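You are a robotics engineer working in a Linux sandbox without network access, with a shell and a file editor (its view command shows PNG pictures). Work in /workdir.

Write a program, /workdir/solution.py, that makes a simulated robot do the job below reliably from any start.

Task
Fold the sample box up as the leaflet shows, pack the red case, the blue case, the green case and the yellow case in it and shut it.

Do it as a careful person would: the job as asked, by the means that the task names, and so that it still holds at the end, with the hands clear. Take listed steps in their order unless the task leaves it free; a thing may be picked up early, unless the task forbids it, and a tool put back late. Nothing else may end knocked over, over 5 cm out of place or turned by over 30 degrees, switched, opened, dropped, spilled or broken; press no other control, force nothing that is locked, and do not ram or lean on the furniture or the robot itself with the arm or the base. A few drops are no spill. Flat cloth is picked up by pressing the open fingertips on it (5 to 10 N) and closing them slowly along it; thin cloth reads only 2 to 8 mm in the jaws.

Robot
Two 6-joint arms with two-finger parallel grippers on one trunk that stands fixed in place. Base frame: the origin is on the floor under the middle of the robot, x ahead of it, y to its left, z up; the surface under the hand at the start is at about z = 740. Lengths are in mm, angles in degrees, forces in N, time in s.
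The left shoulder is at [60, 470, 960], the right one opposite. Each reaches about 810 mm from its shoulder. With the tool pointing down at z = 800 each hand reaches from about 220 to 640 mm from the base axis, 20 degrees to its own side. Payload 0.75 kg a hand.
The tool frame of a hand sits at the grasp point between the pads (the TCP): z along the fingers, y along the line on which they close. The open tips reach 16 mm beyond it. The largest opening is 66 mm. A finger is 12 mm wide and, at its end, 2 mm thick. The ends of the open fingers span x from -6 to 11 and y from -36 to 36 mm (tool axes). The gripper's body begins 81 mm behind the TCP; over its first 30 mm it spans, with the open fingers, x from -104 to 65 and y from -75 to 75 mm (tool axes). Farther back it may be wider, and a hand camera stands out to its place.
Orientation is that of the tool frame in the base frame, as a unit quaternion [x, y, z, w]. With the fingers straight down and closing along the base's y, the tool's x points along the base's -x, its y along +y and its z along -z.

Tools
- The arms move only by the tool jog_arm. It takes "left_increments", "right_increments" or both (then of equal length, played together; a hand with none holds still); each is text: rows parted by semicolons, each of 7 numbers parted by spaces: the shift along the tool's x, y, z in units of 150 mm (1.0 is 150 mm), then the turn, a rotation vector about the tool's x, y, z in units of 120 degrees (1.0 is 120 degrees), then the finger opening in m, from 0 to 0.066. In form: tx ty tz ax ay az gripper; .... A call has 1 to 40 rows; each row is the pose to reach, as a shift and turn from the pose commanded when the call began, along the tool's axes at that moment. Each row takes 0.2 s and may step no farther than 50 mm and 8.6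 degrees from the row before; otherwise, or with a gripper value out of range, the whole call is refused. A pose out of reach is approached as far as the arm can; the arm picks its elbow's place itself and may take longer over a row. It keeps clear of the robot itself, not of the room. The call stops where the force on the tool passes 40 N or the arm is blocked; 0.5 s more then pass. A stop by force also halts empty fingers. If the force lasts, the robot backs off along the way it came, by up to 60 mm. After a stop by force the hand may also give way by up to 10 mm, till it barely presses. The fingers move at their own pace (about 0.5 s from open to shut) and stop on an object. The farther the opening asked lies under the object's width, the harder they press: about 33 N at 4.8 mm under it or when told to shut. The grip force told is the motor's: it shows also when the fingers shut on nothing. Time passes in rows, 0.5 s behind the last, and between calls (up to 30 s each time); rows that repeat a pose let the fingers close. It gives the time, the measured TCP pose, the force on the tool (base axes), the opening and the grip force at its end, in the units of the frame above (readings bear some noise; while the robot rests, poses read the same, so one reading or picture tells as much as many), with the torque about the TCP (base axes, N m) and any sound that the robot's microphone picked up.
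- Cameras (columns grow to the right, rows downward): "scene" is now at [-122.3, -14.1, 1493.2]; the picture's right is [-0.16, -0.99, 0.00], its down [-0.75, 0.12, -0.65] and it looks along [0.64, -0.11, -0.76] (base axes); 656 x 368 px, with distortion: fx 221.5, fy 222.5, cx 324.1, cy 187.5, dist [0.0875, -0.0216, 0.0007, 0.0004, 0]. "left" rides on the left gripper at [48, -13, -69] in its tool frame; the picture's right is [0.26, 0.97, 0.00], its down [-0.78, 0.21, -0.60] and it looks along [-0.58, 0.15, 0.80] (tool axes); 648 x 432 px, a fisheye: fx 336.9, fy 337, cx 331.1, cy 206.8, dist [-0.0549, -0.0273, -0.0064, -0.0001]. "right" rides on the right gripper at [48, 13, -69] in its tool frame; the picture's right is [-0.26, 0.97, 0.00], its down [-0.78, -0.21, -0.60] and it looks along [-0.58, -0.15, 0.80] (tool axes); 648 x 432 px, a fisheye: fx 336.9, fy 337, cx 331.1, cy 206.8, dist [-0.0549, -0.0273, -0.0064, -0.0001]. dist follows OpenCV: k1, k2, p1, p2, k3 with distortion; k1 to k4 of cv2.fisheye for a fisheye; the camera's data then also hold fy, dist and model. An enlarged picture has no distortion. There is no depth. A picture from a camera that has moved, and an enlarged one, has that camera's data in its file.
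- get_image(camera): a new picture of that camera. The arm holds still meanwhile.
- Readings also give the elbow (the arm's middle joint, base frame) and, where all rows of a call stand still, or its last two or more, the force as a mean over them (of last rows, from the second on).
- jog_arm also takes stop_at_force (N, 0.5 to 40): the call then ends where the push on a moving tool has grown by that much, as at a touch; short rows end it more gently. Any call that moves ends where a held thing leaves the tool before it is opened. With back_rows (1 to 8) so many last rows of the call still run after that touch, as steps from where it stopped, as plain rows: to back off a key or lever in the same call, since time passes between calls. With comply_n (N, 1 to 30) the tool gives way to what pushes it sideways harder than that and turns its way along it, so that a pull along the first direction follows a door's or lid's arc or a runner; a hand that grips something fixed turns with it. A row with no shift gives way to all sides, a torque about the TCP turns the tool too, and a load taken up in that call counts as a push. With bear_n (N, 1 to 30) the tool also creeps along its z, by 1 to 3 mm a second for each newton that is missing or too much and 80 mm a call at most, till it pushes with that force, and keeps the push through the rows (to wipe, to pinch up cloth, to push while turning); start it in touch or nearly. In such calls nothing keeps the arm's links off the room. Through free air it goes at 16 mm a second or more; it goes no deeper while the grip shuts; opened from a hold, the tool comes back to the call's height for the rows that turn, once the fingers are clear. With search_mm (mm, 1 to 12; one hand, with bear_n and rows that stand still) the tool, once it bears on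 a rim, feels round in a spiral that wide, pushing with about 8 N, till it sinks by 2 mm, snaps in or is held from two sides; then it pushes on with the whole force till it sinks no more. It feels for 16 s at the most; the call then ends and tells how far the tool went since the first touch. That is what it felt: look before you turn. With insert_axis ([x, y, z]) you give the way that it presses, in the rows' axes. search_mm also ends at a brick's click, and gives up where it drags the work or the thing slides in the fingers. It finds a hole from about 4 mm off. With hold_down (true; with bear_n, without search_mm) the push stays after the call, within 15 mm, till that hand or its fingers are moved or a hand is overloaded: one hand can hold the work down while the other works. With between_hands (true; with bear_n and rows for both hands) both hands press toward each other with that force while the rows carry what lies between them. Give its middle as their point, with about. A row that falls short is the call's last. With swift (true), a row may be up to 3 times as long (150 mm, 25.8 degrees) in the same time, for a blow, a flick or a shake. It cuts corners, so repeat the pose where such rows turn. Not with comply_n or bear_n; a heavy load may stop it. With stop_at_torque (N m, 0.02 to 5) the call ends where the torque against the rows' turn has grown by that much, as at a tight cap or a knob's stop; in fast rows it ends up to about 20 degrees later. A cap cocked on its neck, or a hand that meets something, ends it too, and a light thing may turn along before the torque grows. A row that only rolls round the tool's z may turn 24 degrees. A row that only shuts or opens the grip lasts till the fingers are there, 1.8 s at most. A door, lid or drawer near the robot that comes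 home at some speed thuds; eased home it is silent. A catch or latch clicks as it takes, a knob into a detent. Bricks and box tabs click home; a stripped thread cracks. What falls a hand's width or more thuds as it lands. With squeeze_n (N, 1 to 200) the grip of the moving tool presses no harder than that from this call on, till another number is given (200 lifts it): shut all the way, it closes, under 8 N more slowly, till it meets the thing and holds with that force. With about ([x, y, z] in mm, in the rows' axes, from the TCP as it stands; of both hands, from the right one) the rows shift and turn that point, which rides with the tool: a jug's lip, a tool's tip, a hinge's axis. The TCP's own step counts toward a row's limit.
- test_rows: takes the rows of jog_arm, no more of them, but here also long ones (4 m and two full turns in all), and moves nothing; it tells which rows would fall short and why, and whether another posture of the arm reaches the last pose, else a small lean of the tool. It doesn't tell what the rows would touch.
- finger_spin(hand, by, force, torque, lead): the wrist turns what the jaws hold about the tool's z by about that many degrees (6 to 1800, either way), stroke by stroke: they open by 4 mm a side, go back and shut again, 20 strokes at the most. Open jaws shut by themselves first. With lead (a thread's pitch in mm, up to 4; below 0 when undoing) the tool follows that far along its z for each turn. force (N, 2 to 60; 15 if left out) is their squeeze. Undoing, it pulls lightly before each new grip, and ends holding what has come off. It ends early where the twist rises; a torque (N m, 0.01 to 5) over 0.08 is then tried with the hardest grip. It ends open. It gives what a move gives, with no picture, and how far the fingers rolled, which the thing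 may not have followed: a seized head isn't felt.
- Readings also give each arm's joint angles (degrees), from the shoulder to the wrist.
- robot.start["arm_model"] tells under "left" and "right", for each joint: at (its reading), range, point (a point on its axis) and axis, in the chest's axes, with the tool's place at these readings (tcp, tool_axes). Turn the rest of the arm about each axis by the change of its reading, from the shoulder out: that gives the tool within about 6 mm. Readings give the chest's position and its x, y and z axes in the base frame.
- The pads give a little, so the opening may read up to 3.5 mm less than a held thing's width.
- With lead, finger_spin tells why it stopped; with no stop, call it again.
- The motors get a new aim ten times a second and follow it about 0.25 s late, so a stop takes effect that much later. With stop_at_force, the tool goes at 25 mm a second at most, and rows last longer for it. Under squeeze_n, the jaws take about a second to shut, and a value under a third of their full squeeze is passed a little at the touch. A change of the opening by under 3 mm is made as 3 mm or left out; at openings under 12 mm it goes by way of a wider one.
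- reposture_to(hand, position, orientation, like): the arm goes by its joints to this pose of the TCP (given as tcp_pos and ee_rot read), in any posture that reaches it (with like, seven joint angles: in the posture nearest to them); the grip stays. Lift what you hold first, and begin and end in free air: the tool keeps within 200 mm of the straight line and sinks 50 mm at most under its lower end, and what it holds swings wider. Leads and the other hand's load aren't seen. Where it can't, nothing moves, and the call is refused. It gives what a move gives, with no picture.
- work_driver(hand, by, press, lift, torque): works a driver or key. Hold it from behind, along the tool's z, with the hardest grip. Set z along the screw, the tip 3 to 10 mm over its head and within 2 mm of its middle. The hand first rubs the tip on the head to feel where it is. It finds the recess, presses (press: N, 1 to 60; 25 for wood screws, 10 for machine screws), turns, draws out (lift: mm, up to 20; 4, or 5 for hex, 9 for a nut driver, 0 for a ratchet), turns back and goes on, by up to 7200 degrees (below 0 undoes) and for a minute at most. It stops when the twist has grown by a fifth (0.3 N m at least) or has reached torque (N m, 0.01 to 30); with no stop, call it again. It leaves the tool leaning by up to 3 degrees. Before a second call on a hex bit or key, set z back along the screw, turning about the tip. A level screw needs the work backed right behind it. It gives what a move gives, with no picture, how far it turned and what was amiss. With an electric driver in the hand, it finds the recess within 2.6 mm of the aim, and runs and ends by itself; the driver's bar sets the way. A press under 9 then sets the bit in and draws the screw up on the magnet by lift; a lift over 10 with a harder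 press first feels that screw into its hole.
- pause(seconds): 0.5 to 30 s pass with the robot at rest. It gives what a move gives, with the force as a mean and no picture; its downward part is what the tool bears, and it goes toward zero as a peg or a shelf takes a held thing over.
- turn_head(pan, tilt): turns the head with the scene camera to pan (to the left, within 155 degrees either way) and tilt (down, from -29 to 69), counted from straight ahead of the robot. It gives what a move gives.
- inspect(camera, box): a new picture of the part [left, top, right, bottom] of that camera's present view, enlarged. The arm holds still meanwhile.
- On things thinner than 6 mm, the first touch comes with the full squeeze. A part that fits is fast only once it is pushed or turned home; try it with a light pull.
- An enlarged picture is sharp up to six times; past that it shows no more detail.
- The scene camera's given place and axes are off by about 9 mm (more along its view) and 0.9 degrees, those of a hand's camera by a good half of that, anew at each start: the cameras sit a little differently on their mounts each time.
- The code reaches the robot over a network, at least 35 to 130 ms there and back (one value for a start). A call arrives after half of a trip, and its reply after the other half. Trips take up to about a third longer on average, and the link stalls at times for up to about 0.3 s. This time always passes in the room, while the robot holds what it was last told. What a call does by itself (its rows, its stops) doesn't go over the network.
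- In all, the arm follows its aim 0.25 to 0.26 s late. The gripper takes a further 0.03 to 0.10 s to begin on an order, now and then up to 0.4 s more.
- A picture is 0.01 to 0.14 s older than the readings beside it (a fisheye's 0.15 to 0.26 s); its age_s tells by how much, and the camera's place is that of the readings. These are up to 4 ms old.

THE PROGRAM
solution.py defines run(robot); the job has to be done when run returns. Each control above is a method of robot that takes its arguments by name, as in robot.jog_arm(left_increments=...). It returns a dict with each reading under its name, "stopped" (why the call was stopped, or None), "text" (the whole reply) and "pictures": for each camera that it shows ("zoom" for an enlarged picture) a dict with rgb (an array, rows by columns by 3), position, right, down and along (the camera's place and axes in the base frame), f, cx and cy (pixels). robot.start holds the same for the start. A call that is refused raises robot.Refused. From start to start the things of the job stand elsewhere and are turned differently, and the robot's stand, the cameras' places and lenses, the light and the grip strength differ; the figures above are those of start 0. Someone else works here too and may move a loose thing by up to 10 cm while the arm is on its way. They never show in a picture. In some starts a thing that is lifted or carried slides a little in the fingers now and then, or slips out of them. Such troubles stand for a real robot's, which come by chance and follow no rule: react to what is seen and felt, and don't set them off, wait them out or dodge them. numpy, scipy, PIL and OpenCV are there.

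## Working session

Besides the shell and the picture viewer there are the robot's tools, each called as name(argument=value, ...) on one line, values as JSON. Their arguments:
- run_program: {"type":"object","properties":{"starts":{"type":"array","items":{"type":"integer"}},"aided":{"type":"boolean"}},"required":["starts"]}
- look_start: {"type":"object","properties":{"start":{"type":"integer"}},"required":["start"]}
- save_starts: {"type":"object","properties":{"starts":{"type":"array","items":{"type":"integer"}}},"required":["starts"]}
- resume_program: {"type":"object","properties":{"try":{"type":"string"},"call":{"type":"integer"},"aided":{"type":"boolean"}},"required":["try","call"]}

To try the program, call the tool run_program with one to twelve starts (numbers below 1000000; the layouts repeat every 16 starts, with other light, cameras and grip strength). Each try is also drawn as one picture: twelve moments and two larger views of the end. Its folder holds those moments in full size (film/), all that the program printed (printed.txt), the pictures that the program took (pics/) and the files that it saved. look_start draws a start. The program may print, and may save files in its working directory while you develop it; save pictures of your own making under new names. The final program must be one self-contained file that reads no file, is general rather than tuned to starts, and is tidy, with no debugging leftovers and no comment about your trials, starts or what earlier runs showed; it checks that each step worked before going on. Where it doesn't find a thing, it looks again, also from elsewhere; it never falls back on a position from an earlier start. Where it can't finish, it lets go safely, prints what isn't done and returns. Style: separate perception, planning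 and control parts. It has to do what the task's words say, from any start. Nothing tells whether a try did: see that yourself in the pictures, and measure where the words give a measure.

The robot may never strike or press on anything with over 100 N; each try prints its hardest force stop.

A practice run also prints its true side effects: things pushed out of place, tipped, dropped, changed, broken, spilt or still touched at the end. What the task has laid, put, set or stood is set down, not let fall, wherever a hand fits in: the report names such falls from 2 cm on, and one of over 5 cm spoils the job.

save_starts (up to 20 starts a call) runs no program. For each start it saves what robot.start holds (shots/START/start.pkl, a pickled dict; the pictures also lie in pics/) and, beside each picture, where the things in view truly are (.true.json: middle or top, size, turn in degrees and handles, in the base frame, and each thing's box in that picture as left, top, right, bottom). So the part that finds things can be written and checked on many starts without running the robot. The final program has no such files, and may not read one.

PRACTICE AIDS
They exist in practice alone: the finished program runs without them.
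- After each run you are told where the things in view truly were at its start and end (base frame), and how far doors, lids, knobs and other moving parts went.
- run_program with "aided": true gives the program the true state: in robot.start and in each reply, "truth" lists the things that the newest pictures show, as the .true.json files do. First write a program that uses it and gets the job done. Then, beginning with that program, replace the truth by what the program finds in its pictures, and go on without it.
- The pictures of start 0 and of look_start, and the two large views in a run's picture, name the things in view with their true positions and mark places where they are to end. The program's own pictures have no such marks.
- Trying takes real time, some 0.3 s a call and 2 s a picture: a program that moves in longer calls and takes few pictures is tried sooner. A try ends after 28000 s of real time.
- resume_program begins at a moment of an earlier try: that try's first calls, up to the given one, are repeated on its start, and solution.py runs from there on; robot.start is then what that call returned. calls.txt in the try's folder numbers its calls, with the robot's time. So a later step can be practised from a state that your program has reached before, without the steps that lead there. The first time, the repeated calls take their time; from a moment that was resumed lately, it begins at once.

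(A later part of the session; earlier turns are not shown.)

View /workdir/s.png

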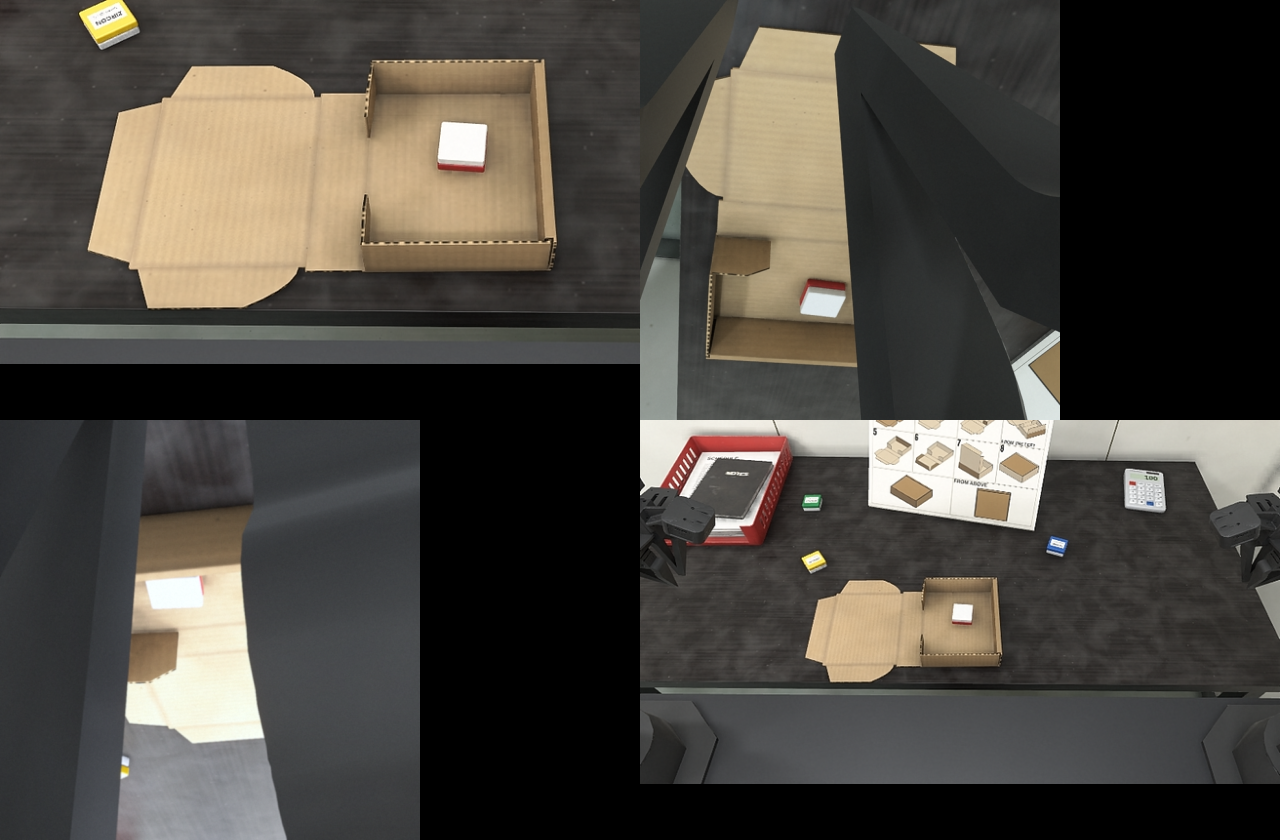

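```bash
cd /workdir; wc -l src/*.py dev/harness.py; cat src/geom.py src/armmodel.py src/boxmodel.py
```

```text
    93 src/armmodel.py
   113 src/boxmodel.py
   215 src/control.py
   108 src/geom.py
   649 src/plan.py
   481 src/skills.py
   192 src/track.py
   399 src/vision.py
    22 src/work.py
   130 dev/harness.py
  2402 total
import functools
import itertools
import re

import cv2
import numpy as np
from scipy.ndimage import map_coordinates
from scipy.spatial import cKDTree
from scipy.spatial.transform import Rotation

# ======================================================================================
# Geometry (mm, degrees; a pose is a 4 x 4 matrix)
# ======================================================================================

TABLE_Z = 740.0
UP = np.array([0.0, 0.0, 1.0])


class Failed(Exception):
    """A step of the job could not be done."""


def vec(*values):
    return np.array(values, float)


def unit(v):
    v = np.asarray(v, float)
    return v / (np.linalg.norm(v, axis=-1, keepdims=True) + 1e-12)


def sin(deg):
    return np.sin(np.radians(deg))


def cos(deg):
    return np.cos(np.radians(deg))


def heading(v):
    return float(np.degrees(np.arctan2(v[1], v[0])))


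def wrap(deg, period=360.0):
    return (deg + period / 2) % period - period / 2


def pose(p=(0.0, 0.0, 0.0), R=None):
    T = np.eye(4)
    T[:3, 3] = p
    if R is not None:
        T[:3, :3] = R
    return T


def inverse(T):
    return pose(-T[:3, :3].T @ T[:3, 3], T[:3, :3].T)


def apply(T, points):
    return np.asarray(points, float) @ T[:3, :3].T + T[:3, 3]


def turn(rotation_vector):
    return cv2.Rodrigues(np.radians(np.asarray(rotation_vector, float)))[0]


def turn_of(R):
    return np.degrees(Rotation.from_matrix(R[:3, :3]).as_rotvec())


def rx(deg):
    c, s = cos(deg), sin(deg)
    return np.array([[1, 0, 0], [0, c, -s], [0, s, c]])


def ry(deg):
    c, s = cos(deg), sin(deg)
    return np.array([[c, 0, s], [0, 1, 0], [-s, 0, c]])


def rz(deg):
    c, s = cos(deg), sin(deg)
    return np.array([[c, -s, 0], [s, c, 0], [0, 0, 1]])


def nudge(x):
    """The pose of a shift x[:3] and a rotation vector x[3:]."""
    return pose(x[:3], turn(x[3:6]))


def nudge_of(T):
    return np.r_[T[:3, 3], turn_of(T)]


def on_table(x, y, yaw):
    return pose((x, y, TABLE_Z), rz(yaw))


def blend(A, B, f):
    return pose(A[:3, 3] + f * (B[:3, 3] - A[:3, 3]),
                A[:3, :3] @ turn(f * turn_of(A[:3, :3].T @ B[:3, :3])))


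def gap_between(A, B):
    """Distance and angle between two poses."""
    D = inverse(A) @ B
    return np.linalg.norm(D[:3, 3]), np.linalg.norm(turn_of(D))
from geom import *

# ======================================================================================
# Model of the arms
# ======================================================================================

SIDE = {"left": 1, "right": -1}
UPPER_ARM, FOREARM, WRIST_TO_TCP = np.hypot(60.0, 300.0), 300.0, 199.8
WRIST_TO_TOOL = np.array([[0.0, 0, 1], [0, 1, 0], [-1, 0, 0]])
JOINT_AXIS = (2, 1, 1, 0, 1, 0)
JOINT_LOW = vec(-170, -100, 12, -150, 8, -170)
JOINT_HIGH = vec(170, 67, 170, 150, 122, 170)
LINK_MASSES = ((1, (20, 0, 210), 0.79), (2, (110, 0, 0), 0.32), (3, (50, 0, 0), 0.41),
               (4, (45, 0, 0), 0.12), (5, (5, 0, 0), 0.62))
JOINT_GIVE = vec(0.55, 0.175, 0.22, 0.5, 0.5, 2.0)       # degrees per N m

# The fingertip is a chisel: its edge runs along the tool's x, its middle is at TIP.
TIP = vec(3.55, 0.0, 16.0)
TIP_HALF_WIDTH = 5.15
WIDE_OPEN = 66.0


def shoulder(hand):
    return vec(60.0, 470.0 * SIDE[hand], 960.0)


def joint_frames(hand, q):
    frames = [pose(shoulder(hand), rz(q[0]))]
    for shift, R in (((0, 0, 0), ry(q[1])), ((60, 0, 300), ry(q[2] - 90)), ((200, 0, 0), rx(q[3])),
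                     ((100, 0, 0), ry(q[4])), ((105, 0, 0), rx(q[5])),
                     ((WRIST_TO_TCP - 105, 0, 0), WRIST_TO_TOOL)):
        frames.append(frames[-1] @ pose(shift, R))
    return frames


def tool_at(hand, q):
    return joint_frames(hand, q)[-1]


def joints_for(hand, T):
    """Joint angles for a tool pose (or a stack of them), elbow up and wrist bent down."""
    x, y, z = T[..., :3, 0], T[..., :3, 1], T[..., :3, 2]
    w = T[..., :3, 3] - WRIST_TO_TCP * z - shoulder(hand)
    d = np.linalg.norm(w, axis=-1)
    a, b = UPPER_ARM, FOREARM
    at_shoulder = np.arccos(np.clip((a * a + d * d - b * b) / (2 * a * d), -1, 1))
    at_wrist = np.arccos(np.clip((b * b + d * d - a * a) / (2 * b * d), -1, 1))
    rise, q1 = np.arcsin(w[..., 2] / d), np.arctan2(w[..., 1], w[..., 0])
    q2, pitch = np.arctan2(60.0, -300.0) - np.pi / 2 - rise - at_shoulder, at_wrist - rise
    c1, s1, cp, sp = np.cos(q1), np.sin(q1), np.cos(pitch), np.sin(pitch)

    def along_forearm(v):
        return (c1 * v[..., 0] + s1 * v[..., 1]) * cp - sp * v[..., 2]

    side, up = c1 * z[..., 1] - s1 * z[..., 0], (c1 * z[..., 0] + s1 * z[..., 1]) * sp + cp * z[..., 2]
    return np.degrees(np.stack([q1, q2, pitch + np.pi / 2 - q2, np.arctan2(side, -up),
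                                np.arccos(np.clip(along_forearm(z), -1, 1)),
                                np.arctan2(along_forearm(y), -along_forearm(x))], -1))


def joint_margin(hand, T):
    """Degrees left to the nearest joint limit; negative where the pose is out of reach."""
    q = joints_for(hand, T)
    return np.minimum(q - JOINT_LOW, JOINT_HIGH - q).min(-1)


def joint_torques(frames, point, force, upto=5):
    """Torques (N m) that a force at a point has about the joints up to the given one."""
    torques = np.zeros(6)
    for j in range(upto + 1):
        r, a = point - frames[j][:3, 3], frames[j][:3, JOINT_AXIS[j]]
        torques[j] = (a[0] * (r[1] * force[2] - r[2] * force[1]) + a[1] * (r[2] * force[0] - r[0] * force[2])
                      + a[2] * (r[0] * force[1] - r[1] * force[0])) / 1000
    return torques


def sag_and_friction(frames):
    """By how many degrees each joint hangs off its command, and the half width of its dead band."""
    g = sum(joint_torques(frames, apply(frames[k], at), (0, 0, -9.81 * m), k) for k, at, m in LINK_MASSES)
    sag = vec(0, 0.15, 0, 0, 0, 0) + vec(0, 0.135, 0.175, 0.5, 0.55, 0) * g
    band = vec(0.25, 0.15, 0.35, 0.18, 0.15, 0.3) + vec(0, 0.085, 0.025, 0, 0, 0) * np.abs(g)
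    return sag, band


def true_tool(hand, read, errors):
    """Where the tool is, from its reading and the arm's errors (6 joint offsets, a shift of the base)."""
    q = joints_for(hand, read)
    return pose(errors[6:9]) @ tool_at(hand, q + errors[:6]) @ inverse(tool_at(hand, q)) @ read


def joints_to_read(hand, T, errors):
    """The joint readings at which the tool truly is at T."""
    return joints_for(hand, pose(-errors[6:9]) @ T) - errors[:6]
from armmodel import *

# ======================================================================================
# Model of the box. Box frame: origin under the middle of the floor, u across the blank,
# v along it toward the lid, z up. "+" and "-" name the parts at positive and negative u.
# ======================================================================================

CARD = 2.8                      # thickness
SIDE_U, WALL_V, WALL_H = 91.5, 76.6, 45.1
EAR_V, WING_U = 73.3, 87.0
TOP_V, INNER_V, INNER_END_V = -121.6, -128.3, -170.4
INNER_H = INNER_V - INNER_END_V
LID_V, FLAP_V, FLAP_END_V = 121.6, 264.7, 300.7
SLOTS = [[(s * 33, -67.5), (s * 69, -67.5), (s * 69, -72), (s * 33, -72)] for s in (1, -1)]


def mirrored(half):
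    return half + [(-u, v) for u, v in reversed(half)]


def make_panels():
    """name: (parent, a point of the hinge, its axis, outline), all as in the flat blank."""
    panels = {
        "floor": (None, (0, 0), (1, 0), mirrored([(SIDE_U, -WALL_V), (SIDE_U, WALL_V)])),
        "front": ("floor", (0, -WALL_V), (-1, 0), mirrored([(93, TOP_V), (93, -80), (SIDE_U, -WALL_V)])),
        "top": ("front", (0, TOP_V), (-1, 0), mirrored([(88.5, INNER_V), (88.5, TOP_V)])),
        "inner": ("top", (0, INNER_V), (-1, 0), mirrored(
            [(33, INNER_END_V), (35, -173.4), (66, -173.4), (68, INNER_END_V), (86, INNER_END_V), (88.5, INNER_V)])),
        "back": ("floor", (0, WALL_V), (1, 0), mirrored([(92.5, WALL_V), (92.5, LID_V)])),
        "lid": ("back", (0, LID_V), (1, 0), mirrored([(88.5, LID_V), (88.5, FLAP_V)])),
        "flap": ("lid", (0, FLAP_V), (1, 0), mirrored([(83, FLAP_V), (71, FLAP_END_V)])),
    }
    for s, tag in ((1, "+"), (-1, "-")):
        def sided(points):
            return [(s * u, v) for u, v in points[::s]]
        panels["side" + tag] = ("floor", (s * SIDE_U, 0), (0, -s), sided(
            [(SIDE_U, -EAR_V), (136.6, -EAR_V), (136.6, EAR_V), (SIDE_U, EAR_V)]))
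        panels["front ear" + tag] = ("side" + tag, (0, -EAR_V), (-1, 0), sided(
            [(95.3, -EAR_V), (95.3, -131), (125, -131), (134.5, -112), (134.5, -EAR_V)]))
        panels["back ear" + tag] = ("side" + tag, (0, EAR_V), (1, 0), sided(
            [(134.5, EAR_V), (134.5, 106), (125, 125), (95.3, 125), (95.3, EAR_V)]))
        panels["wing" + tag] = ("lid", (s * WING_U, 0), (0, -s), sided(
            [(88.5, 128), (96, 129.5), (103, 134), (110, 142), (118, 154), (124.5, 167), (124.5, 242), (88.5, 256.5)]))
    return {name: (parent, vec(*at, CARD / 2), vec(*axis, 0), np.array(outline, float))
            for name, (parent, at, axis, outline) in panels.items()}


PANELS = make_panels()
HINGES = [name for name in PANELS if name != "floor"]


def panel_poses(angles):
    """For each panel, the pose that takes its points of the flat blank to their folded places."""
    poses = {"floor": np.eye(4)}
    for name in HINGES:
        parent, at, axis, _ = PANELS[name]
        R = turn(axis * angles.get(name, 0.0))
        poses[name] = poses[parent] @ pose(at - R @ at, R)
    return poses


def inside_polygon(outline, points):
    """Which of the points (.., 2) lie within the outline."""
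    x, y = points[..., 0], points[..., 1]
    inside = np.zeros(x.shape, bool)
    for (ax, ay), (bx, by) in zip(outline, np.roll(outline, -1, 0)):
        if ay != by:
            inside ^= ((ay > y) != (by > y)) & (x < ax + (y - ay) * (bx - ax) / (by - ay))
    return inside


def make_rim(step=4.0):
    """Points along the cut edges: their panel's number, place, outward normal, and their edge's number."""
    rim = []
    edge = 0
    for number, (name, (_, _, _, outline)) in enumerate(PANELS.items()):
        for loop in [outline] + ([np.array(s, float) for s in SLOTS] if name == "floor" else []):
            for a, b in zip(loop, np.roll(loop, -1, 0)):
                length = np.linalg.norm(b - a)
                if length < 6:
                    continue
                edge += 1
                t = (b - a) / length
                n = vec(t[1], -t[0])
                if inside_polygon(loop, (a + b) / 2 + 0.3 * n) == (loop is outline):
                    n = -n
                for d in np.linspace(2, length - 2, max(2, int(length / step))):
                    p = a + d * t
                    joined = loop is outline and any(inside_polygon(o[3], p + 1.8 * n) for o in PANELS.values())
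                    rim.append((number, *p, *n, edge, joined))
    rim = np.array(rim)
    return rim[:, 0].astype(int), rim[:, 1:3], rim[:, 3:5], rim[:, 5].astype(int), rim[:, 6] > 0


RIM_PANEL, RIM_AT, RIM_NORMAL, RIM_EDGE, RIM_IS_CREASE = make_rim()


def fold_points(poses, panel, points):
    stack = np.array([poses[name] for name in PANELS])[panel]
    return np.einsum("nij,nj->ni", stack[:, :3, :3], points) + stack[:, :3, 3]


def rim_points(angles):
    """Points on the edges of all panels, in the box frame."""
    return fold_points(panel_poses(angles), RIM_PANEL, np.c_[RIM_AT, np.full(len(RIM_AT), CARD / 2)])


def distance_to_block(points, low, high):
    return np.linalg.norm(np.maximum(np.maximum(low - points, points - high), 0), axis=-1)


CASE_WIDTH, CASE_HEIGHT = 41.0, 18.0
CASE_SPOTS = {"red": (38, -25), "blue": (-38, -25), "green": (38, 28), "yellow": (-38, 28)}
```

```bash
cd /workdir; cat src/vision.py src/track.py
```

```text
from boxmodel import *

# ======================================================================================
# Perception
# ======================================================================================

PLATE_X, PLATE_Z = 174.0, 834.0         # front edge of the plate that the arms stand on


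def camera_pose(picture):
    U, _, V = np.linalg.svd(np.stack([picture["right"], picture["down"], picture["along"]], 1))
    return pose(picture["position"], U @ V)


def tool_reading(reply, hand):
    return pose(reply[hand + "_tcp_pos"], Rotation.from_quat(reply[hand + "_ee_rot"]).as_matrix())


def project(picture, points):
    """Pixels of points that are given in the camera's frame."""
    x, y, z = points[..., 0], points[..., 1], points[..., 2]
    k = picture.get("dist")
    if picture.get("model") == "fisheye":
        r = np.hypot(x, y) + 1e-9
        angle = np.arctan2(r, z)
        t = np.minimum(angle, 1.3) ** 2
        scale = angle * (1 + t * (k[0] + t * (k[1] + t * (k[2] + t * k[3])))) / r
        a, b = x * scale, y * scale
    else:
        a, b = x / np.maximum(z, 1.0), y / np.maximum(z, 1.0)
        if picture.get("model") == "radial":
            t = np.minimum(a * a + b * b, 3.2)
            g = 1 + t * (k[0] + t * (k[1] + t * k[4]))
            a, b = (a * g + 2 * k[2] * a * b + k[3] * (t + 2 * a * a),
                    b * g + k[2] * (t + 2 * b * b) + 2 * k[3] * a * b)
    return np.stack([a * picture["f"] + picture["cx"], b * picture.get("fy", picture["f"]) + picture["cy"]], -1)


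def sample(image, pixels, order=1):
    return map_coordinates(image, [pixels[..., 1], pixels[..., 0]], order=order)


def brownness(rgb):
    f = cv2.GaussianBlur(rgb.astype("f4"), (0, 0), 0.7)
    return f[..., 0] - f[..., 2]


def block(x, y, z):
    return np.array([(a, b, c) for a in x for b in y for c in z], float)


FINGER_SECTIONS = ((16, (-1.6, 8.7), (0, 1.5)), (-10, (-10.5, 14.2), (2.3, 12)), (-36, (-19, 19.5), (4.6, 23)),
                   (-44, (-23, 25), (5.3, 25)), (-54, (-26, 29), (6, 26.5)), (-81, (-20, 22), (6.5, 27)))


def finger_solids(opening):
    """Convex pieces of both fingers, as corner points in the tool frame."""
    solids = []
    for s in (1, -1):
        rings = [block(x, s * (opening / 2 + vec(*y)), (z,)) for z, x, y in FINGER_SECTIONS]
        solids += [np.vstack(pair) for pair in zip(rings, rings[1:])]
    return solids


def hand_body_solids(hand):
    return [block((-32, 36), (-75, 75), (-81, -114)), block((40, 70), (-SIDE[hand] * 3, -SIDE[hand] * 30), (-68, -100)),
            block((-104, -30), (-26, 26), (-88, -150)), block((-32, 32), (-32, 32), (-114, -225))]


def arm_solids(hand, tool, opening):
    """Convex pieces of a whole arm in the base frame."""
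    frames = joint_frames(hand, joints_for(hand, tool))
    solids = [apply(tool, solid) for solid in finger_solids(opening) + hand_body_solids(hand)]
    solids.append(apply(frames[2], block((-40, 330), (-48, 48), (-36, 36))))
    solids.append(apply(frames[1], block((-36, 85), (-55, 55), (-40, 335))))
    return solids


def blot_out(mask, picture, solid):
    """Clear the pixels that a convex solid (camera frame) covers."""
    i, j = np.triu_indices(len(solid), 1)
    f = np.linspace(0, 1, 7)[:, None, None]
    points = (solid[i] * (1 - f) + solid[j] * f).reshape(-1, 3)
    points = points[points[:, 2] > 4]
    if len(points) > 2:
        pixels = np.clip(project(picture, points), -4000, 4000).astype(np.int32)
        cv2.fillConvexPoly(mask, cv2.convexHull(pixels), 0)


def clear_view(picture, camera, solids, margin):
    """1 where the picture shows the room and not the robot."""
    height, width = picture["rgb"].shape[:2]
    mask = np.ones((height, width), np.uint8)
    if picture.get("model") == "fisheye":
        rows, columns = np.mgrid[:height, :width]
        mask[np.hypot(columns - picture["cx"], rows - picture["cy"]) > 0.93 * picture["f"]] = 0
    plate = [block((-200, PLATE_X), (y, y + 150), (PLATE_Z - 62, PLATE_Z)) for y in range(-600, 600, 150)]
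    for solid in solids + plate:
        solid = apply(inverse(camera), solid)
        if np.linalg.norm(solid, axis=1).max() > 55:          # not the camera's own housing
            blot_out(mask, picture, solid)
    return cv2.erode(mask, np.ones((2 * margin + 1,) * 2, np.uint8), borderValue=0)


def falling_edges(image, clear, pixels, normals, reach, level):
    """Offsets along the normals to where the image falls most sharply nearby, and where that was found."""
    steps = np.arange(-reach - 2, reach + 2.1, 0.5)
    line = pixels[:, None] + normals[:, None] * steps[None, :, None]
    values, seen = sample(image, line), sample(clear, line, 0) > 0
    fall = (values[:, :-4] - values[:, 4:]) * (seen[:, :-4] & seen[:, 4:])
    a, b, c = fall[:, :-2], fall[:, 1:-1], fall[:, 2:]
    peak = (b >= a) & (b > c) & (b > level / 2) & seen[:, :-6] & seen[:, 6:]
    score = peak * np.minimum(b, level) * np.exp(-0.5 * (steps[3:-3] / reach) ** 2)
    i, j = np.arange(len(pixels)), score.argmax(1)
    a, b, c = a[i, j], b[i, j], c[i, j]
    return steps[3:-3][j] + 0.5 * np.clip(0.5 * (a - c) / (a - 2 * b + c - 1e-9), -1, 1), score.max(1) > 0


def finger_outline(opening):
    """Points on the edges of the fingers that a hand's own camera sees against the room, and their directions."""
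    points, along = [], []
    for s in (1, -1):
        y = s * opening / 2
        edges = [((8.7, y + s * 0.46, 16), (0.208, s * 0.414, -1), s, np.linspace(2, 30, 15))]
        if opening > 15:
            edges += [((8.7, y, 16), (-1, 0, 0), -s, np.linspace(2.5, 8, 5)),
                      ((-1.6, y, 16), (-0.331, s * 0.088, -1), -s, np.linspace(3, 30, 12))]
        for start, direction, sense, lengths in edges:
            points += [vec(*start) + vec(*direction) * d for d in lengths]
            along += [vec(*direction) * sense] * len(lengths)
    return np.array(points), np.array(along)


def first_hits(poses, eye, rays):
    """For rays from the eye (box frame): how many ray lengths away the nearest panel is, and its number."""
    nearest, which = np.full(len(rays), np.inf), np.full(len(rays), -1)
    for number, (name, (_, _, _, outline)) in enumerate(PANELS.items()):
        T = inverse(poses[name])
        o, d = apply(T, eye), rays @ T[:3, :3].T
        for z in (0.0, CARD):
            t = (z - o[2]) / np.where(np.abs(d[:, 2]) < 1e-9, 1e-9, d[:, 2])
            at = o[:2] + t[:, None] * d[:, :2]
            hit = (t > 0) & (t < nearest) & inside_polygon(outline, at)
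            if name == "floor":
                hit &= ~((np.abs(np.abs(at[:, 0]) - 51) < 18) & (np.abs(at[:, 1] + 69.75) < 2.25))
            nearest[hit], which[hit] = t[hit], number
    return nearest, which


class Estimate:
    """What is known of the arms' and cameras' errors and of the box, as a mean and a covariance."""

    ARM = {"left": slice(0, 9), "right": slice(15, 24)}
    MOUNT = {"left": slice(9, 15), "right": slice(24, 30), "scene": slice(30, 36)}
    PLAY = slice(36, 42)        # the error of the hand in the picture at hand that the model leaves
    BOX = slice(42, 45)
    ANGLES = slice(45, 45 + len(HINGES))

    def __init__(self, start):
        arm = [1, 1.2, 1.5, 2.5, 2, 2, 4, 4, 4, 4, 4, 4, 0.4, 0.4, 0.4]
        spread = vec(*arm, *arm, 7, 7, 9, 0.7, 0.7, 0.7, *[1] * 6, 1, 1, 1, *[0.05] * len(HINGES))
        self.x, self.cov = np.zeros(len(spread)), np.diag(spread ** 2)
        self.lift = dict.fromkeys(SIDE, 0.0)        # how much higher than seen the fingers are, by touch
        self.lenses = {h: start["pictures"][h] for h in SIDE}
        self.mount = {h: inverse(tool_reading(start, h)) @ camera_pose(self.lenses[h]) for h in SIDE}

    @property
    def box(self):
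        return on_table(*self.x[self.BOX])

    @property
    def angles(self):
        return dict(zip(HINGES, self.x[self.ANGLES]))

    def tool(self, hand, read):
        return pose(self.lift[hand] * UP) @ true_tool(hand, read, self.x[self.ARM[hand]])

    def joints(self, hand, tool):
        return joints_to_read(hand, pose(-self.lift[hand] * UP) @ tool, self.x[self.ARM[hand]])

    def reset(self, part, mean, spread):
        self.x[part] = mean
        self.cov[part, :] = self.cov[:, part] = 0
        self.cov[part, part] = np.diag(np.asarray(spread, float) ** 2)

    def box_may_have_moved(self, mm, degrees):
        self.cov[self.BOX, self.BOX] += np.diag(vec(mm, mm, degrees) ** 2)

    def expect(self, hinge, angle, spread):
        i = self.ANGLES.start + HINGES.index(hinge)
        self.reset(slice(i, i + 1), angle, [spread])

    def camera(self, name, picture, x=None):
        """The true pose of the camera that took a picture."""
        x = self.x if x is None else x
        if name == "scene":
            return camera_pose(picture) @ nudge(x[self.MOUNT[name]])
        tool = true_tool(name, camera_pose(picture) @ inverse(self.mount[name]), x[self.ARM[name]])
        return tool @ nudge(x[self.PLAY]) @ self.camera_in_tool(name, x)

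    def hand_view(self, hand, read):
        """The camera data that a picture from this hand would have."""
        return dict(self.lenses[hand], **dict(zip(("right", "down", "along", "position"), (read @ self.mount[hand])[:3].T)))

    def camera_in_tool(self, hand, x):
        return nudge(x[self.MOUNT[hand]]) @ self.mount[hand]

    def refine(self, measure, free, reaches):
        """Fit the state to edges. measure(x, reach) searches for them and gives a function of the state
        for their misses in pixels, and their weights. Returns the last misses."""
        prior, information = self.x.copy(), np.linalg.inv(self.cov)
        x, gained, misses = self.x.copy(), 0, np.zeros(0)
        for reach in reaches:
            miss, weight = measure(x, reach)
            if len(weight) < 8:
                return np.zeros(0)
            misses = miss(x)
            J = np.zeros((len(misses), len(x)))
            for i in free:
                step = np.zeros(len(x))
                step[i] = 0.01
                J[:, i] = (miss(x + step) - misses) / 0.01
            scale, dx = max(reach / 5, 0.6), np.zeros(len(x))
            for widen in (3, 2, 1.4, 1, 1):
                w = weight / scale ** 2 / (1 + ((misses + J @ dx) / (scale * widen)) ** 2) ** 2
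                gained = J.T @ (J * w[:, None])
                dx = -np.linalg.solve(information + gained, J.T @ (w * misses) + information @ (x - prior))
            x, misses = x + dx, misses + J @ dx
        self.x, self.cov = x, np.linalg.inv(information + gained)
        return misses

    def see_fingers(self, hand, picture, opening):
        """Find the camera's place on the hand from its fingertips, seen against the card."""
        image = brownness(picture["rgb"])
        clear = np.ones(image.shape, np.uint8)
        points, along = finger_outline(opening)

        def pixels(x, at):
            return project(picture, apply(inverse(self.camera_in_tool(hand, x)), at))

        def measure(x, reach):
            p = pixels(x, points)
            n = unit(pixels(x, points + 0.3 * along) - p)[:, ::-1] * (-1, 1)
            offset, found = falling_edges(image, clear, p, n, reach, np.percentile(image, 85) / 2.5)
            target, n, at = (p + n * offset[:, None])[found], n[found], points[found]
            return lambda y: ((pixels(y, at) - target) * n).sum(1), np.full(len(at), 0.3)

        part = self.MOUNT[hand]
        return self.refine(measure, range(part.start, part.stop), (40, 30, 20, 12, 6, 3, 3))

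    def see_box(self, name, picture, solids, reaches):
        """Update from the outline of the box in a picture; solids are the robot's parts that may hide it."""
        self.reset(self.PLAY, 0, (0.7, 0.7, 0.5, 0.15, 0.15, 0.15))
        image = brownness(picture["rgb"])
        clear = clear_view(picture, self.camera(name, picture), solids, 4 + reaches[0] // 4)
        level = max(np.percentile(image[clear > 0], 95) / 2.5, 10) if clear.any() else 10
        folded = {}

        def view(x):
            key = x[self.ANGLES].tobytes()
            if key not in folded:
                folded[key] = panel_poses(dict(zip(HINGES, x[self.ANGLES])))
            return inverse(self.camera(name, picture, x)) @ on_table(*x[self.BOX]), folded[key]

        def measure(x, reach):
            to_camera, poses = view(x)
            eye = inverse(to_camera)[:3, 3]
            faces = np.array([CARD * (apply(inverse(poses[p]), eye)[2] > CARD / 2) for p in PANELS])
            keep = ~RIM_IS_CREASE
            panel = RIM_PANEL[keep]
            flat = np.c_[RIM_AT[keep], faces[panel]]
            out = np.c_[RIM_NORMAL[keep], np.zeros(len(flat))]
            at, beside, ahead = (fold_points(poses, panel, flat + d) for d in (0, out, np.cross(UP, out)))
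            inner = fold_points(poses, panel, flat - 0.3 * out)
            outer = fold_points(poses, panel, flat + 1.5 * out)
            behind, what = first_hits(poses, eye, outer - eye)
            shown = (first_hits(poses, eye, inner - eye)[0] > 0.999) & ((what < 0) | (what == panel))
            p, p_out, p_ahead = (project(picture, apply(to_camera, a)) for a in (at, beside, ahead))
            n = unit(p_ahead - p)[:, ::-1] * (1, -1)
            across = ((p_out - p) * n).sum(1)
            n *= np.sign(across)[:, None]
            shown &= (apply(to_camera, at)[:, 2] > 20) & (np.abs(across) > 0.2) & (sample(clear, p, 0) > 0)
            panel, flat, p, n, edge = panel[shown], flat[shown], p[shown], n[shown], RIM_EDGE[keep][shown]
            self.expected = len(p)
            if not len(p):
                return None, ()
            offset, found = falling_edges(image, clear, p, n, reach, level)
            panel, flat, target, n, edge = (a[found] for a in (panel, flat, p + n * offset[:, None], n, edge))
            self.matched = (p, target)

            def miss(y):
                T, P = view(y)
                return ((project(picture, apply(T, fold_points(P, panel, flat))) - target) * n).sum(1)
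            return miss, 1 / np.maximum(np.bincount(edge)[edge] / 1.5, 3) if len(edge) else ()

        parts = [self.MOUNT[name], self.BOX] + ([self.ARM[name], self.PLAY] if name in SIDE else [])
        free = [i for part in parts for i in range(part.start, part.stop)]
        free += [i for i in range(self.ANGLES.start, self.ANGLES.stop) if self.cov[i, i] > 0.01]
        misses = self.refine(measure, free, reaches)
        self.x[self.PLAY] = 0
        return np.sum(np.abs(misses) < 1.2), self.expected


def table_view(picture, camera, xs, ys, z):
    """The pixels at which the picture shows a grid of points at one height."""
    X, Y = np.meshgrid(xs, ys, indexing="ij")
    return project(picture, apply(inverse(camera), np.stack([X, Y, np.full_like(X, z)], -1))).astype("f4")


def find_blank(picture, camera, solids):
    """The place and turn of the flat blank in a picture of the table, and how well it matches (0 to 1)."""
    cell, half = 4.0, 85
    xs, ys = np.arange(-240, 1100, cell), np.arange(-760, 760, cell)
< truncated lines 314-330 >
..., j] / np.abs(template).sum())
    return vec(*best[1:4]), best[4]


CARD_COLOUR = vec(200, 166, 120)
COLOURED_DEPTH = 7.0        # a case's coloured lid reaches this far down
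CASE_HUES = {                # hues, and the least saturation at each
    "red": ((-16, 14), (0.36, 0.42)), "blue": ((195, 240), (0.3, 0.3)), "green": ((105, 165), (0.26, 0.26)),
    "yellow": ((37, 52, 68), (0.65, 0.26, 0.26))}
MAP_CELL = 4.0
MAP_X, MAP_Y = np.arange(160, 900, MAP_CELL), np.arange(-660, 660, MAP_CELL)


def colour_gains(picture, camera, box):
    """The factors for a camera's channels that give the flat blank its standard hue."""
    points = [(u, v, CARD) for u in range(-80, 81, 8) for v in range(-60, 250, 8)]
    pixels = project(picture, apply(inverse(camera) @ box, points))
    rgb = np.stack([sample(picture["rgb"][..., k], pixels, 0) for k in range(3)], 1).astype(float)
    rgb = rgb[(rgb[:, 0] - rgb[:, 2] > 0.2 * rgb[:, 0]) & (rgb[:, 0] > 0.7 * np.percentile(rgb[:, 0], 90))]
    gains = CARD_COLOUR / np.median(rgb, 0)
    return gains / gains.mean()


def colour_mask(rgb, colour):
    hue, saturation, value = cv2.split(cv2.cvtColor(cv2.GaussianBlur(rgb.astype("f4"), (0, 0), 0.8), cv2.COLOR_RGB2HSV))
    return (saturation > np.interp(wrap(hue - 120) + 120, *CASE_HUES[colour], left=1, right=1)) & (value > 55)


def find_case(picture, camera, gains, colour, clear, near=None):
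    """The pose of a case (its origin under its middle) that best explains a patch of its colour, or None."""
    mask = (colour_mask(picture["rgb"] * gains, colour) & (clear > 0)).astype("f4")
    xs, ys = (MAP_X, MAP_Y) if near is None else (np.arange(-140, 140, 2.0) + at for at in near[:2])
    cell = xs[1] - xs[0]
    pixels = table_view(picture, camera, xs, ys, TABLE_Z + CASE_HEIGHT - 2)
    top = cv2.remap(mask, pixels, None, cv2.INTER_LINEAR)
    inner, outer = (cv2.boxFilter(top, -1, (int(mm / cell) | 1,) * 2) * mm ** 2 for mm in (50, 100))
    scores = (inner - 2 * (outer - inner)) / CASE_WIDTH ** 2
    i, j = np.unravel_index(scores.argmax(), scores.shape)
    if scores[i, j] < 0.2:
        return None
    xs, ys = (np.arange(-44, 44, 0.5) + at for at in (xs[i], ys[j]))
    top = cv2.remap(mask, table_view(picture, camera, xs, ys, TABLE_Z + CASE_HEIGHT), None, cv2.INTER_LINEAR)
    count, labels, stats, _ = cv2.connectedComponentsWithStats((top > 0.5).astype(np.uint8))
    patches = [k for k in range(1, count) if stats[k, 4] > 0.15 * stats[1:, 4].max()]
    rows, columns = np.nonzero(np.isin(labels, patches))
    hull = cv2.convexHull(np.c_[xs[rows], ys[columns]].astype("f4"))[:, 0]
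    skirt = COLOURED_DEPTH * (camera[:2, 3] - hull.mean(0)) / (camera[2, 3] - TABLE_Z - CASE_HEIGHT)
    best = None
    for yaw in np.arange(0, 90, 1.0):
        axes = rz(yaw)[:2, :2]
        low, high = (hull @ axes).min(0) - np.minimum(skirt @ axes, 0), (hull @ axes).max(0) - np.maximum(skirt @ axes, 0)
        if best is None or np.sum(high - low) < best[0].sum():
            best = (high - low, axes @ (low + high) / 2, yaw)
    size, middle, yaw = best
    return on_table(*middle, yaw) if np.abs(size - CASE_WIDTH).max() < 11 else None


def find_obstacles(picture, camera, clear, known):
    """For each cell of the map, the distance to the nearest thing that stands on the table, apart from
    the known ones, which are given as convex solids."""
    clear = clear.copy()
    for solid in known:
        blot_out(clear, picture, apply(inverse(camera), solid))
    clear = cv2.erode(clear, np.ones((7, 7), np.uint8))
    pixels = table_view(picture, camera, MAP_X, MAP_Y, TABLE_Z)
    light = cv2.remap(picture["rgb"].max(2) * clear, pixels, None, cv2.INTER_NEAREST)
    things = (light > 1.9 * np.percentile(light[light > 0], 35)).astype(np.uint8)
    things = cv2.morphologyEx(things, cv2.MORPH_OPEN, np.ones((3, 3), np.uint8))
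    things = cv2.morphologyEx(things, cv2.MORPH_CLOSE, np.ones((9, 9), np.uint8))
    return MAP_CELL * (cv2.distanceTransform(1 - things, cv2.DIST_L2, 5) - cv2.distanceTransform(things, cv2.DIST_L2, 5))
from vision import *


def make_corners():
    """All corners of the outlines at both faces of the card: their panel's number and place, and for
    each side of an outline its corner numbers, its outward normal and the hinge that it lies on, if any."""
    panel, corners, sides = [], [], []
    for number, (name, (parent, _, _, outline)) in enumerate(PANELS.items()):
        first, count = len(corners), len(outline)
        corners += [(*p, z) for z in (0, CARD) for p in outline]
        panel += [number] * 2 * count
        for i in range(count):
            j = (i + 1) % count
            middle, n = (outline[i] + outline[j]) / 2, unit(outline[j] - outline[i])[::-1] * (1, -1)
            n = -n if inside_polygon(outline, middle + 0.3 * n) else n
            beside = [other for other in PANELS if inside_polygon(PANELS[other][3], middle + 1.8 * n)]
            hinge = next((name if other == parent else other for other in beside if other == parent or PANELS[other][0] == name), None)
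            sides.append((number, first + vec(i, j, j + count, i + count).astype(int), (*n, 0), hinge))
    return np.array(panel), np.array(corners), sides


CORNER_PANEL, CORNER_AT, SIDES = make_corners()
SIDE_PANEL, SIDE_CORNERS, SIDE_NORMAL = (np.array([side[k] for side in SIDES]) for k in range(3))
FIRST_CORNER = np.searchsorted(CORNER_PANEL, range(len(PANELS) + 1))
SIDES_OF = [np.flatnonzero(SIDE_PANEL == k) for k in range(len(PANELS))]


def painting_order(points, pixels, stack, facing):
    """The panels from the hindmost on. facing: for each, 1 if its inner face is seen, else -1."""
    first = FIRST_CORNER[:-1]
    height = (points @ stack[:, :3, 2].T - (stack[:, :3, 2] * stack[:, :3, 3]).sum(1) - CARD / 2) * facing
    behind, before = np.maximum.reduceat(height, first) < 3.2, np.minimum.reduceat(height, first) > -3.2
    low, high = np.minimum.reduceat(pixels, first), np.maximum.reduceat(pixels, first)
    hides = ~behind & ~before.T & (low[:, None] < high).all(2) & (high[:, None] > low).all(2)
    order, left = [], list(np.argsort(-np.add.reduceat(points[:, 2], first) / np.diff(FIRST_CORNER)))
    count = hides.sum(1)
    while left:
        order.append(min(left, key=count.__getitem__))
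        left.remove(order[-1])
        count = count - hides[:, order[-1]]
    return order


def draw_box(picture, to_camera, angles, shape, scale):
    """An image with two channels: where the picture would show card, and where edges."""
    stack = to_camera @ np.array(list(panel_poses(angles).values()))
    points = np.einsum("nij,nj->ni", stack[CORNER_PANEL, :3, :3], CORNER_AT) + stack[CORNER_PANEL, :3, 3]
    pixels = np.rint(((project(picture, points) + 0.5) * scale - 0.5) * 16).astype(np.int32)
    facing = -np.sign((stack[:, :3, 2] * points[FIRST_CORNER[:-1]]).sum(1))
    turned = (np.einsum("nij,nj->ni", stack[SIDE_PANEL, :3, :3], SIDE_NORMAL) * points[SIDE_CORNERS[:, 0]]).sum(1) < 0
    image = np.zeros((*shape, 2), np.uint8)
    for k in painting_order(points, pixels, stack, facing):
        near = slice(2, 4) if facing[k] > 0 else slice(0, 2)
        cv2.fillPoly(image, [pixels[SIDE_CORNERS[SIDES_OF[k], 3 * (facing[k] > 0)]]], (255, 0), cv2.LINE_8, 4)
        for i in SIDES_OF[k]:
            hinge = SIDES[i][3]
            edge = 255 if hinge is None else min(abs(angles[hinge]), 90) * (0.7 if facing[k] > 0 else 1.8)
            if turned[i]:
                cv2.fillConvexPoly(image, pixels[SIDE_CORNERS[i]], (255, 255 * (hinge is None)), cv2.LINE_8, 4)
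            if edge > 20:
                cv2.line(image, *pixels[SIDE_CORNERS[i, near]].tolist(), (255, edge), 1, cv2.LINE_8, 4)
        if k == 0 and facing[0] > 0:
            for slot in SLOTS:
                at = project(picture, apply(stack[0], np.c_[slot, np.full(4, CARD)]))
                cv2.fillConvexPoly(image, np.rint(((at + 0.5) * scale - 0.5) * 16).astype(np.int32), (0, 255), cv2.LINE_8, 4)
    return image


def card_evidence(rgb, clear):
    """For each pixel, how much it speaks for card, and for an edge."""
    rgb = cv2.GaussianBlur(rgb.astype("f4"), (0, 0), 0.6)
    hue, saturation, value = cv2.split(cv2.cvtColor(rgb, cv2.COLOR_RGB2HSV))
    brown = (np.abs(hue - 31) < 15) & (saturation < 0.7)
    card = value[brown & (saturation > 0.34) & (clear > 0)]
    if len(card) < 500:
        return np.zeros((*clear.shape, 2), "f4")
    lit, around = np.percentile(card, 85), np.ones((5, 5))
    other = ((value > 0.55 * lit) & (saturation < 0.25)) | ((value > 0.35 * lit) & (saturation > 0.33) & ~brown)
    tone = (rgb[..., 0] - rgb[..., 2]) / lit
    least = np.percentile(tone[clear > 0], 20) * P["lq"] + P["least"]
    low, high = cv2.erode(tone, around), cv2.dilate(tone, around)
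    card = np.where(low < least, (tone - np.maximum(least, low + P["half"] * (high - low))) / np.maximum((high - low) / 3, 0.03), 1)
    slope = np.hypot(cv2.Sobel(value, -1, 1, 0), cv2.Sobel(value, -1, 0, 1)) / 8 / (cv2.dilate(value, around) + 0.3 * lit)
    return (np.dstack([np.where(other, -0.7, np.clip(card, -1, 1)), P["we"] * (slope / (slope + P["g0"]) - P["tau"])]) * clear[..., None]).astype("f4")


P = dict(half=0.3, we=3.0, g0=0.05, tau=0.3, jump=100, stiff=3.0, lq=1, least=0.05)

# A state of the fit: the box's x, y and yaw, its hinge angles, and for each hand how its camera is off its reading.
FOLDS = slice(3, 3 + len(HINGES))
OFFSET = {hand: slice(FOLDS.stop + 6 * k, FOLDS.stop + 6 * k + 6) for k, hand in enumerate(SIDE)}
AXES = np.eye(FOLDS.stop + 12)
HINGE_RANGE = {hinge: (-30, 140) if "ear" in hinge else (-1, 125) for hinge in HINGES}


def folding(**degrees):
    return sum(AXES[3 + HINGES.index(hinge)] * value for hinge, value in degrees.items())


def with_angles(state, angles):
    return state + folding(**{hinge: angle - state @ folding(**{hinge: 1}) for hinge, angle in angles.items()})


BOX_STEPS = [AXES[0], AXES[1], 0.4 * AXES[2], 0.4 * AXES[2] + 0.6 * AXES[0]]
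HINGE_STEPS = ([folding(**{hinge: 0.4 if hinge in ("back", "lid") else 1.3}) for hinge in HINGES]
               + [folding(front=1, top=-1), folding(top=4, inner=-4), folding(back=1, lid=-1.3), folding(lid=0.4, flap=-1.5)])
OFFSET_COST = np.r_[np.zeros(FOLDS.stop), [0, 0, 15, 0, 0, 1000] * 2]
LOWEST, HIGHEST = (vec(*[bound] * 3, *(HINGE_RANGE[hinge][k] for hinge in HINGES), *[bound] * 12) for k, bound in enumerate((-1e4, 1e4)))


class View:
    """A picture of the box, as evidence at full and at half size."""

    def __init__(self, name, picture, camera, gains, clear, points):
        self.name, self.camera, self.scores = name, camera, {}
        pixels = project(picture, apply(inverse(camera), points))
        left, top = np.clip(pixels.min(0) - 30, 0, np.array(clear.shape[::-1]) - 40).astype(int)
        width, height = 2 * (np.maximum(np.minimum(pixels.max(0) + 30, clear.shape[::-1]) - (left, top), 40).astype(int) // 2)
        part = np.s_[top:top + height, left:left + width]
        self.picture = dict(picture, cx=picture["cx"] - left, cy=picture["cy"] - top)
        self.evidence = {1: card_evidence(picture["rgb"] * gains, clear)[part] / 255}
        self.evidence[0.5] = 4 * cv2.resize(self.evidence[1], None, fx=0.5, fy=0.5, interpolation=cv2.INTER_AREA)

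    def draw(self, state, scale=1):
        camera = self.camera @ nudge(state[OFFSET[self.name]]) if self.name in OFFSET else self.camera
        return draw_box(self.picture, inverse(camera) @ on_table(*state[:3]), dict(zip(HINGES, state[FOLDS])),
                        self.evidence[scale].shape[:2], scale)

    def score(self, state, scale):
        key = (scale, *state[:FOLDS.stop], *state[OFFSET.get(self.name, slice(0))])
        if key not in self.scores:
            self.scores[key] = np.dot(self.draw(state, scale).ravel().astype("f4"), self.evidence[scale].ravel())
        return self.scores[key]


class BoxFit:
    """Finds the state of the box whose drawings agree best with the views."""

    def __init__(self, views, before):
        self.views, self.before = views, before
        offsets = [AXES[OFFSET[view.name]] for view in views if view.name in OFFSET]
        self.aim_steps = [step for axes in offsets for step in 0.12 * axes[3:5]]
        self.range_steps = [step for axes in offsets for step in (2 * axes[2], 0.3 * axes[5])]

    def score(self, state, scale):
        change = np.minimum(P["stiff"] * np.abs(state - self.before)[FOLDS], P["jump"]).sum()
        return sum(view.score(state, scale) for view in self.views) - change - state ** 2 @ OFFSET_COST

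    def climb(self, state, steps, sizes, scale):
        best = self.score(state, scale)
        for size, step in itertools.product(sizes, steps):
            for sign in (size, -size):
                start = best
                while True:
                    trial = np.clip(state + sign * step, LOWEST, HIGHEST)
                    score = self.score(trial, scale)
                    if score <= best:
                        break
                    state, best = trial, score
                if best > start:
                    break
        return state

    def best(self, states):
        return max(states, key=lambda state: self.score(state, 0.5))

    def place(self, state):
        """The same box where it lies now."""
        state = self.climb(state, BOX_STEPS, (24, 8, 3), 0.5)
        return self.climb(state, self.aim_steps + BOX_STEPS, (1.5, 0.8, 0.4), 1)

    def solve(self, guesses, hinges):
        state = self.best([self.climb(guess, BOX_STEPS, (24, 8, 3), 0.5) for guess in guesses])
        state = self.climb(state, self.aim_steps + BOX_STEPS, (3, 1.5), 0.5)
        for hinge in hinges:
            state = self.best([state] + [with_angles(state, {hinge: a}) for a in np.arange(*HINGE_RANGE[hinge], 4)])
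        moving = (np.abs(state) > 2) + folding(**dict.fromkeys(hinges, 1))
        steps = [step for step in HINGE_STEPS if np.any(step * moving)] + self.aim_steps + BOX_STEPS + self.range_steps
        return self.climb(self.climb(state, steps, (3, 1.5), 0.5), steps, (1.5, 0.8, 0.8, 0.4, 0.4), 1)


ROLLED = {"front": 89, "top": 89, "inner": 90, "front ear+": 90, "front ear-": 90, "side+": 89, "side-": 89}
LID_IN = {"back": 89, "back ear+": 90, "back ear-": 90, "wing+": 91, "wing-": 91}
STAGES = {"side": [20, 80], "ear": [85], "wing": [22, 95], "flap": [22, 65],
          "front": [dict(front=0, top=8, inner=4), dict(front=48, top=52, inner=10), dict(front=70, top=60, inner=60), ROLLED],
          "back": [dict(back=6, lid=0), dict(back=40, lid=0), dict(back=55, lid=45), dict(LID_IN, lid=68), dict(LID_IN, lid=92, flap=84)]}


def likely_states(state, hinge):
    """The state as it was, and as work on a hinge may have left it."""
    stages = next((stages for key, stages in STAGES.items() if hinge.rstrip("+-").endswith(key)), [])
    return [state] + [with_angles(state, stage if isinstance(stage, dict) else {hinge: stage}) for stage in stages]
```

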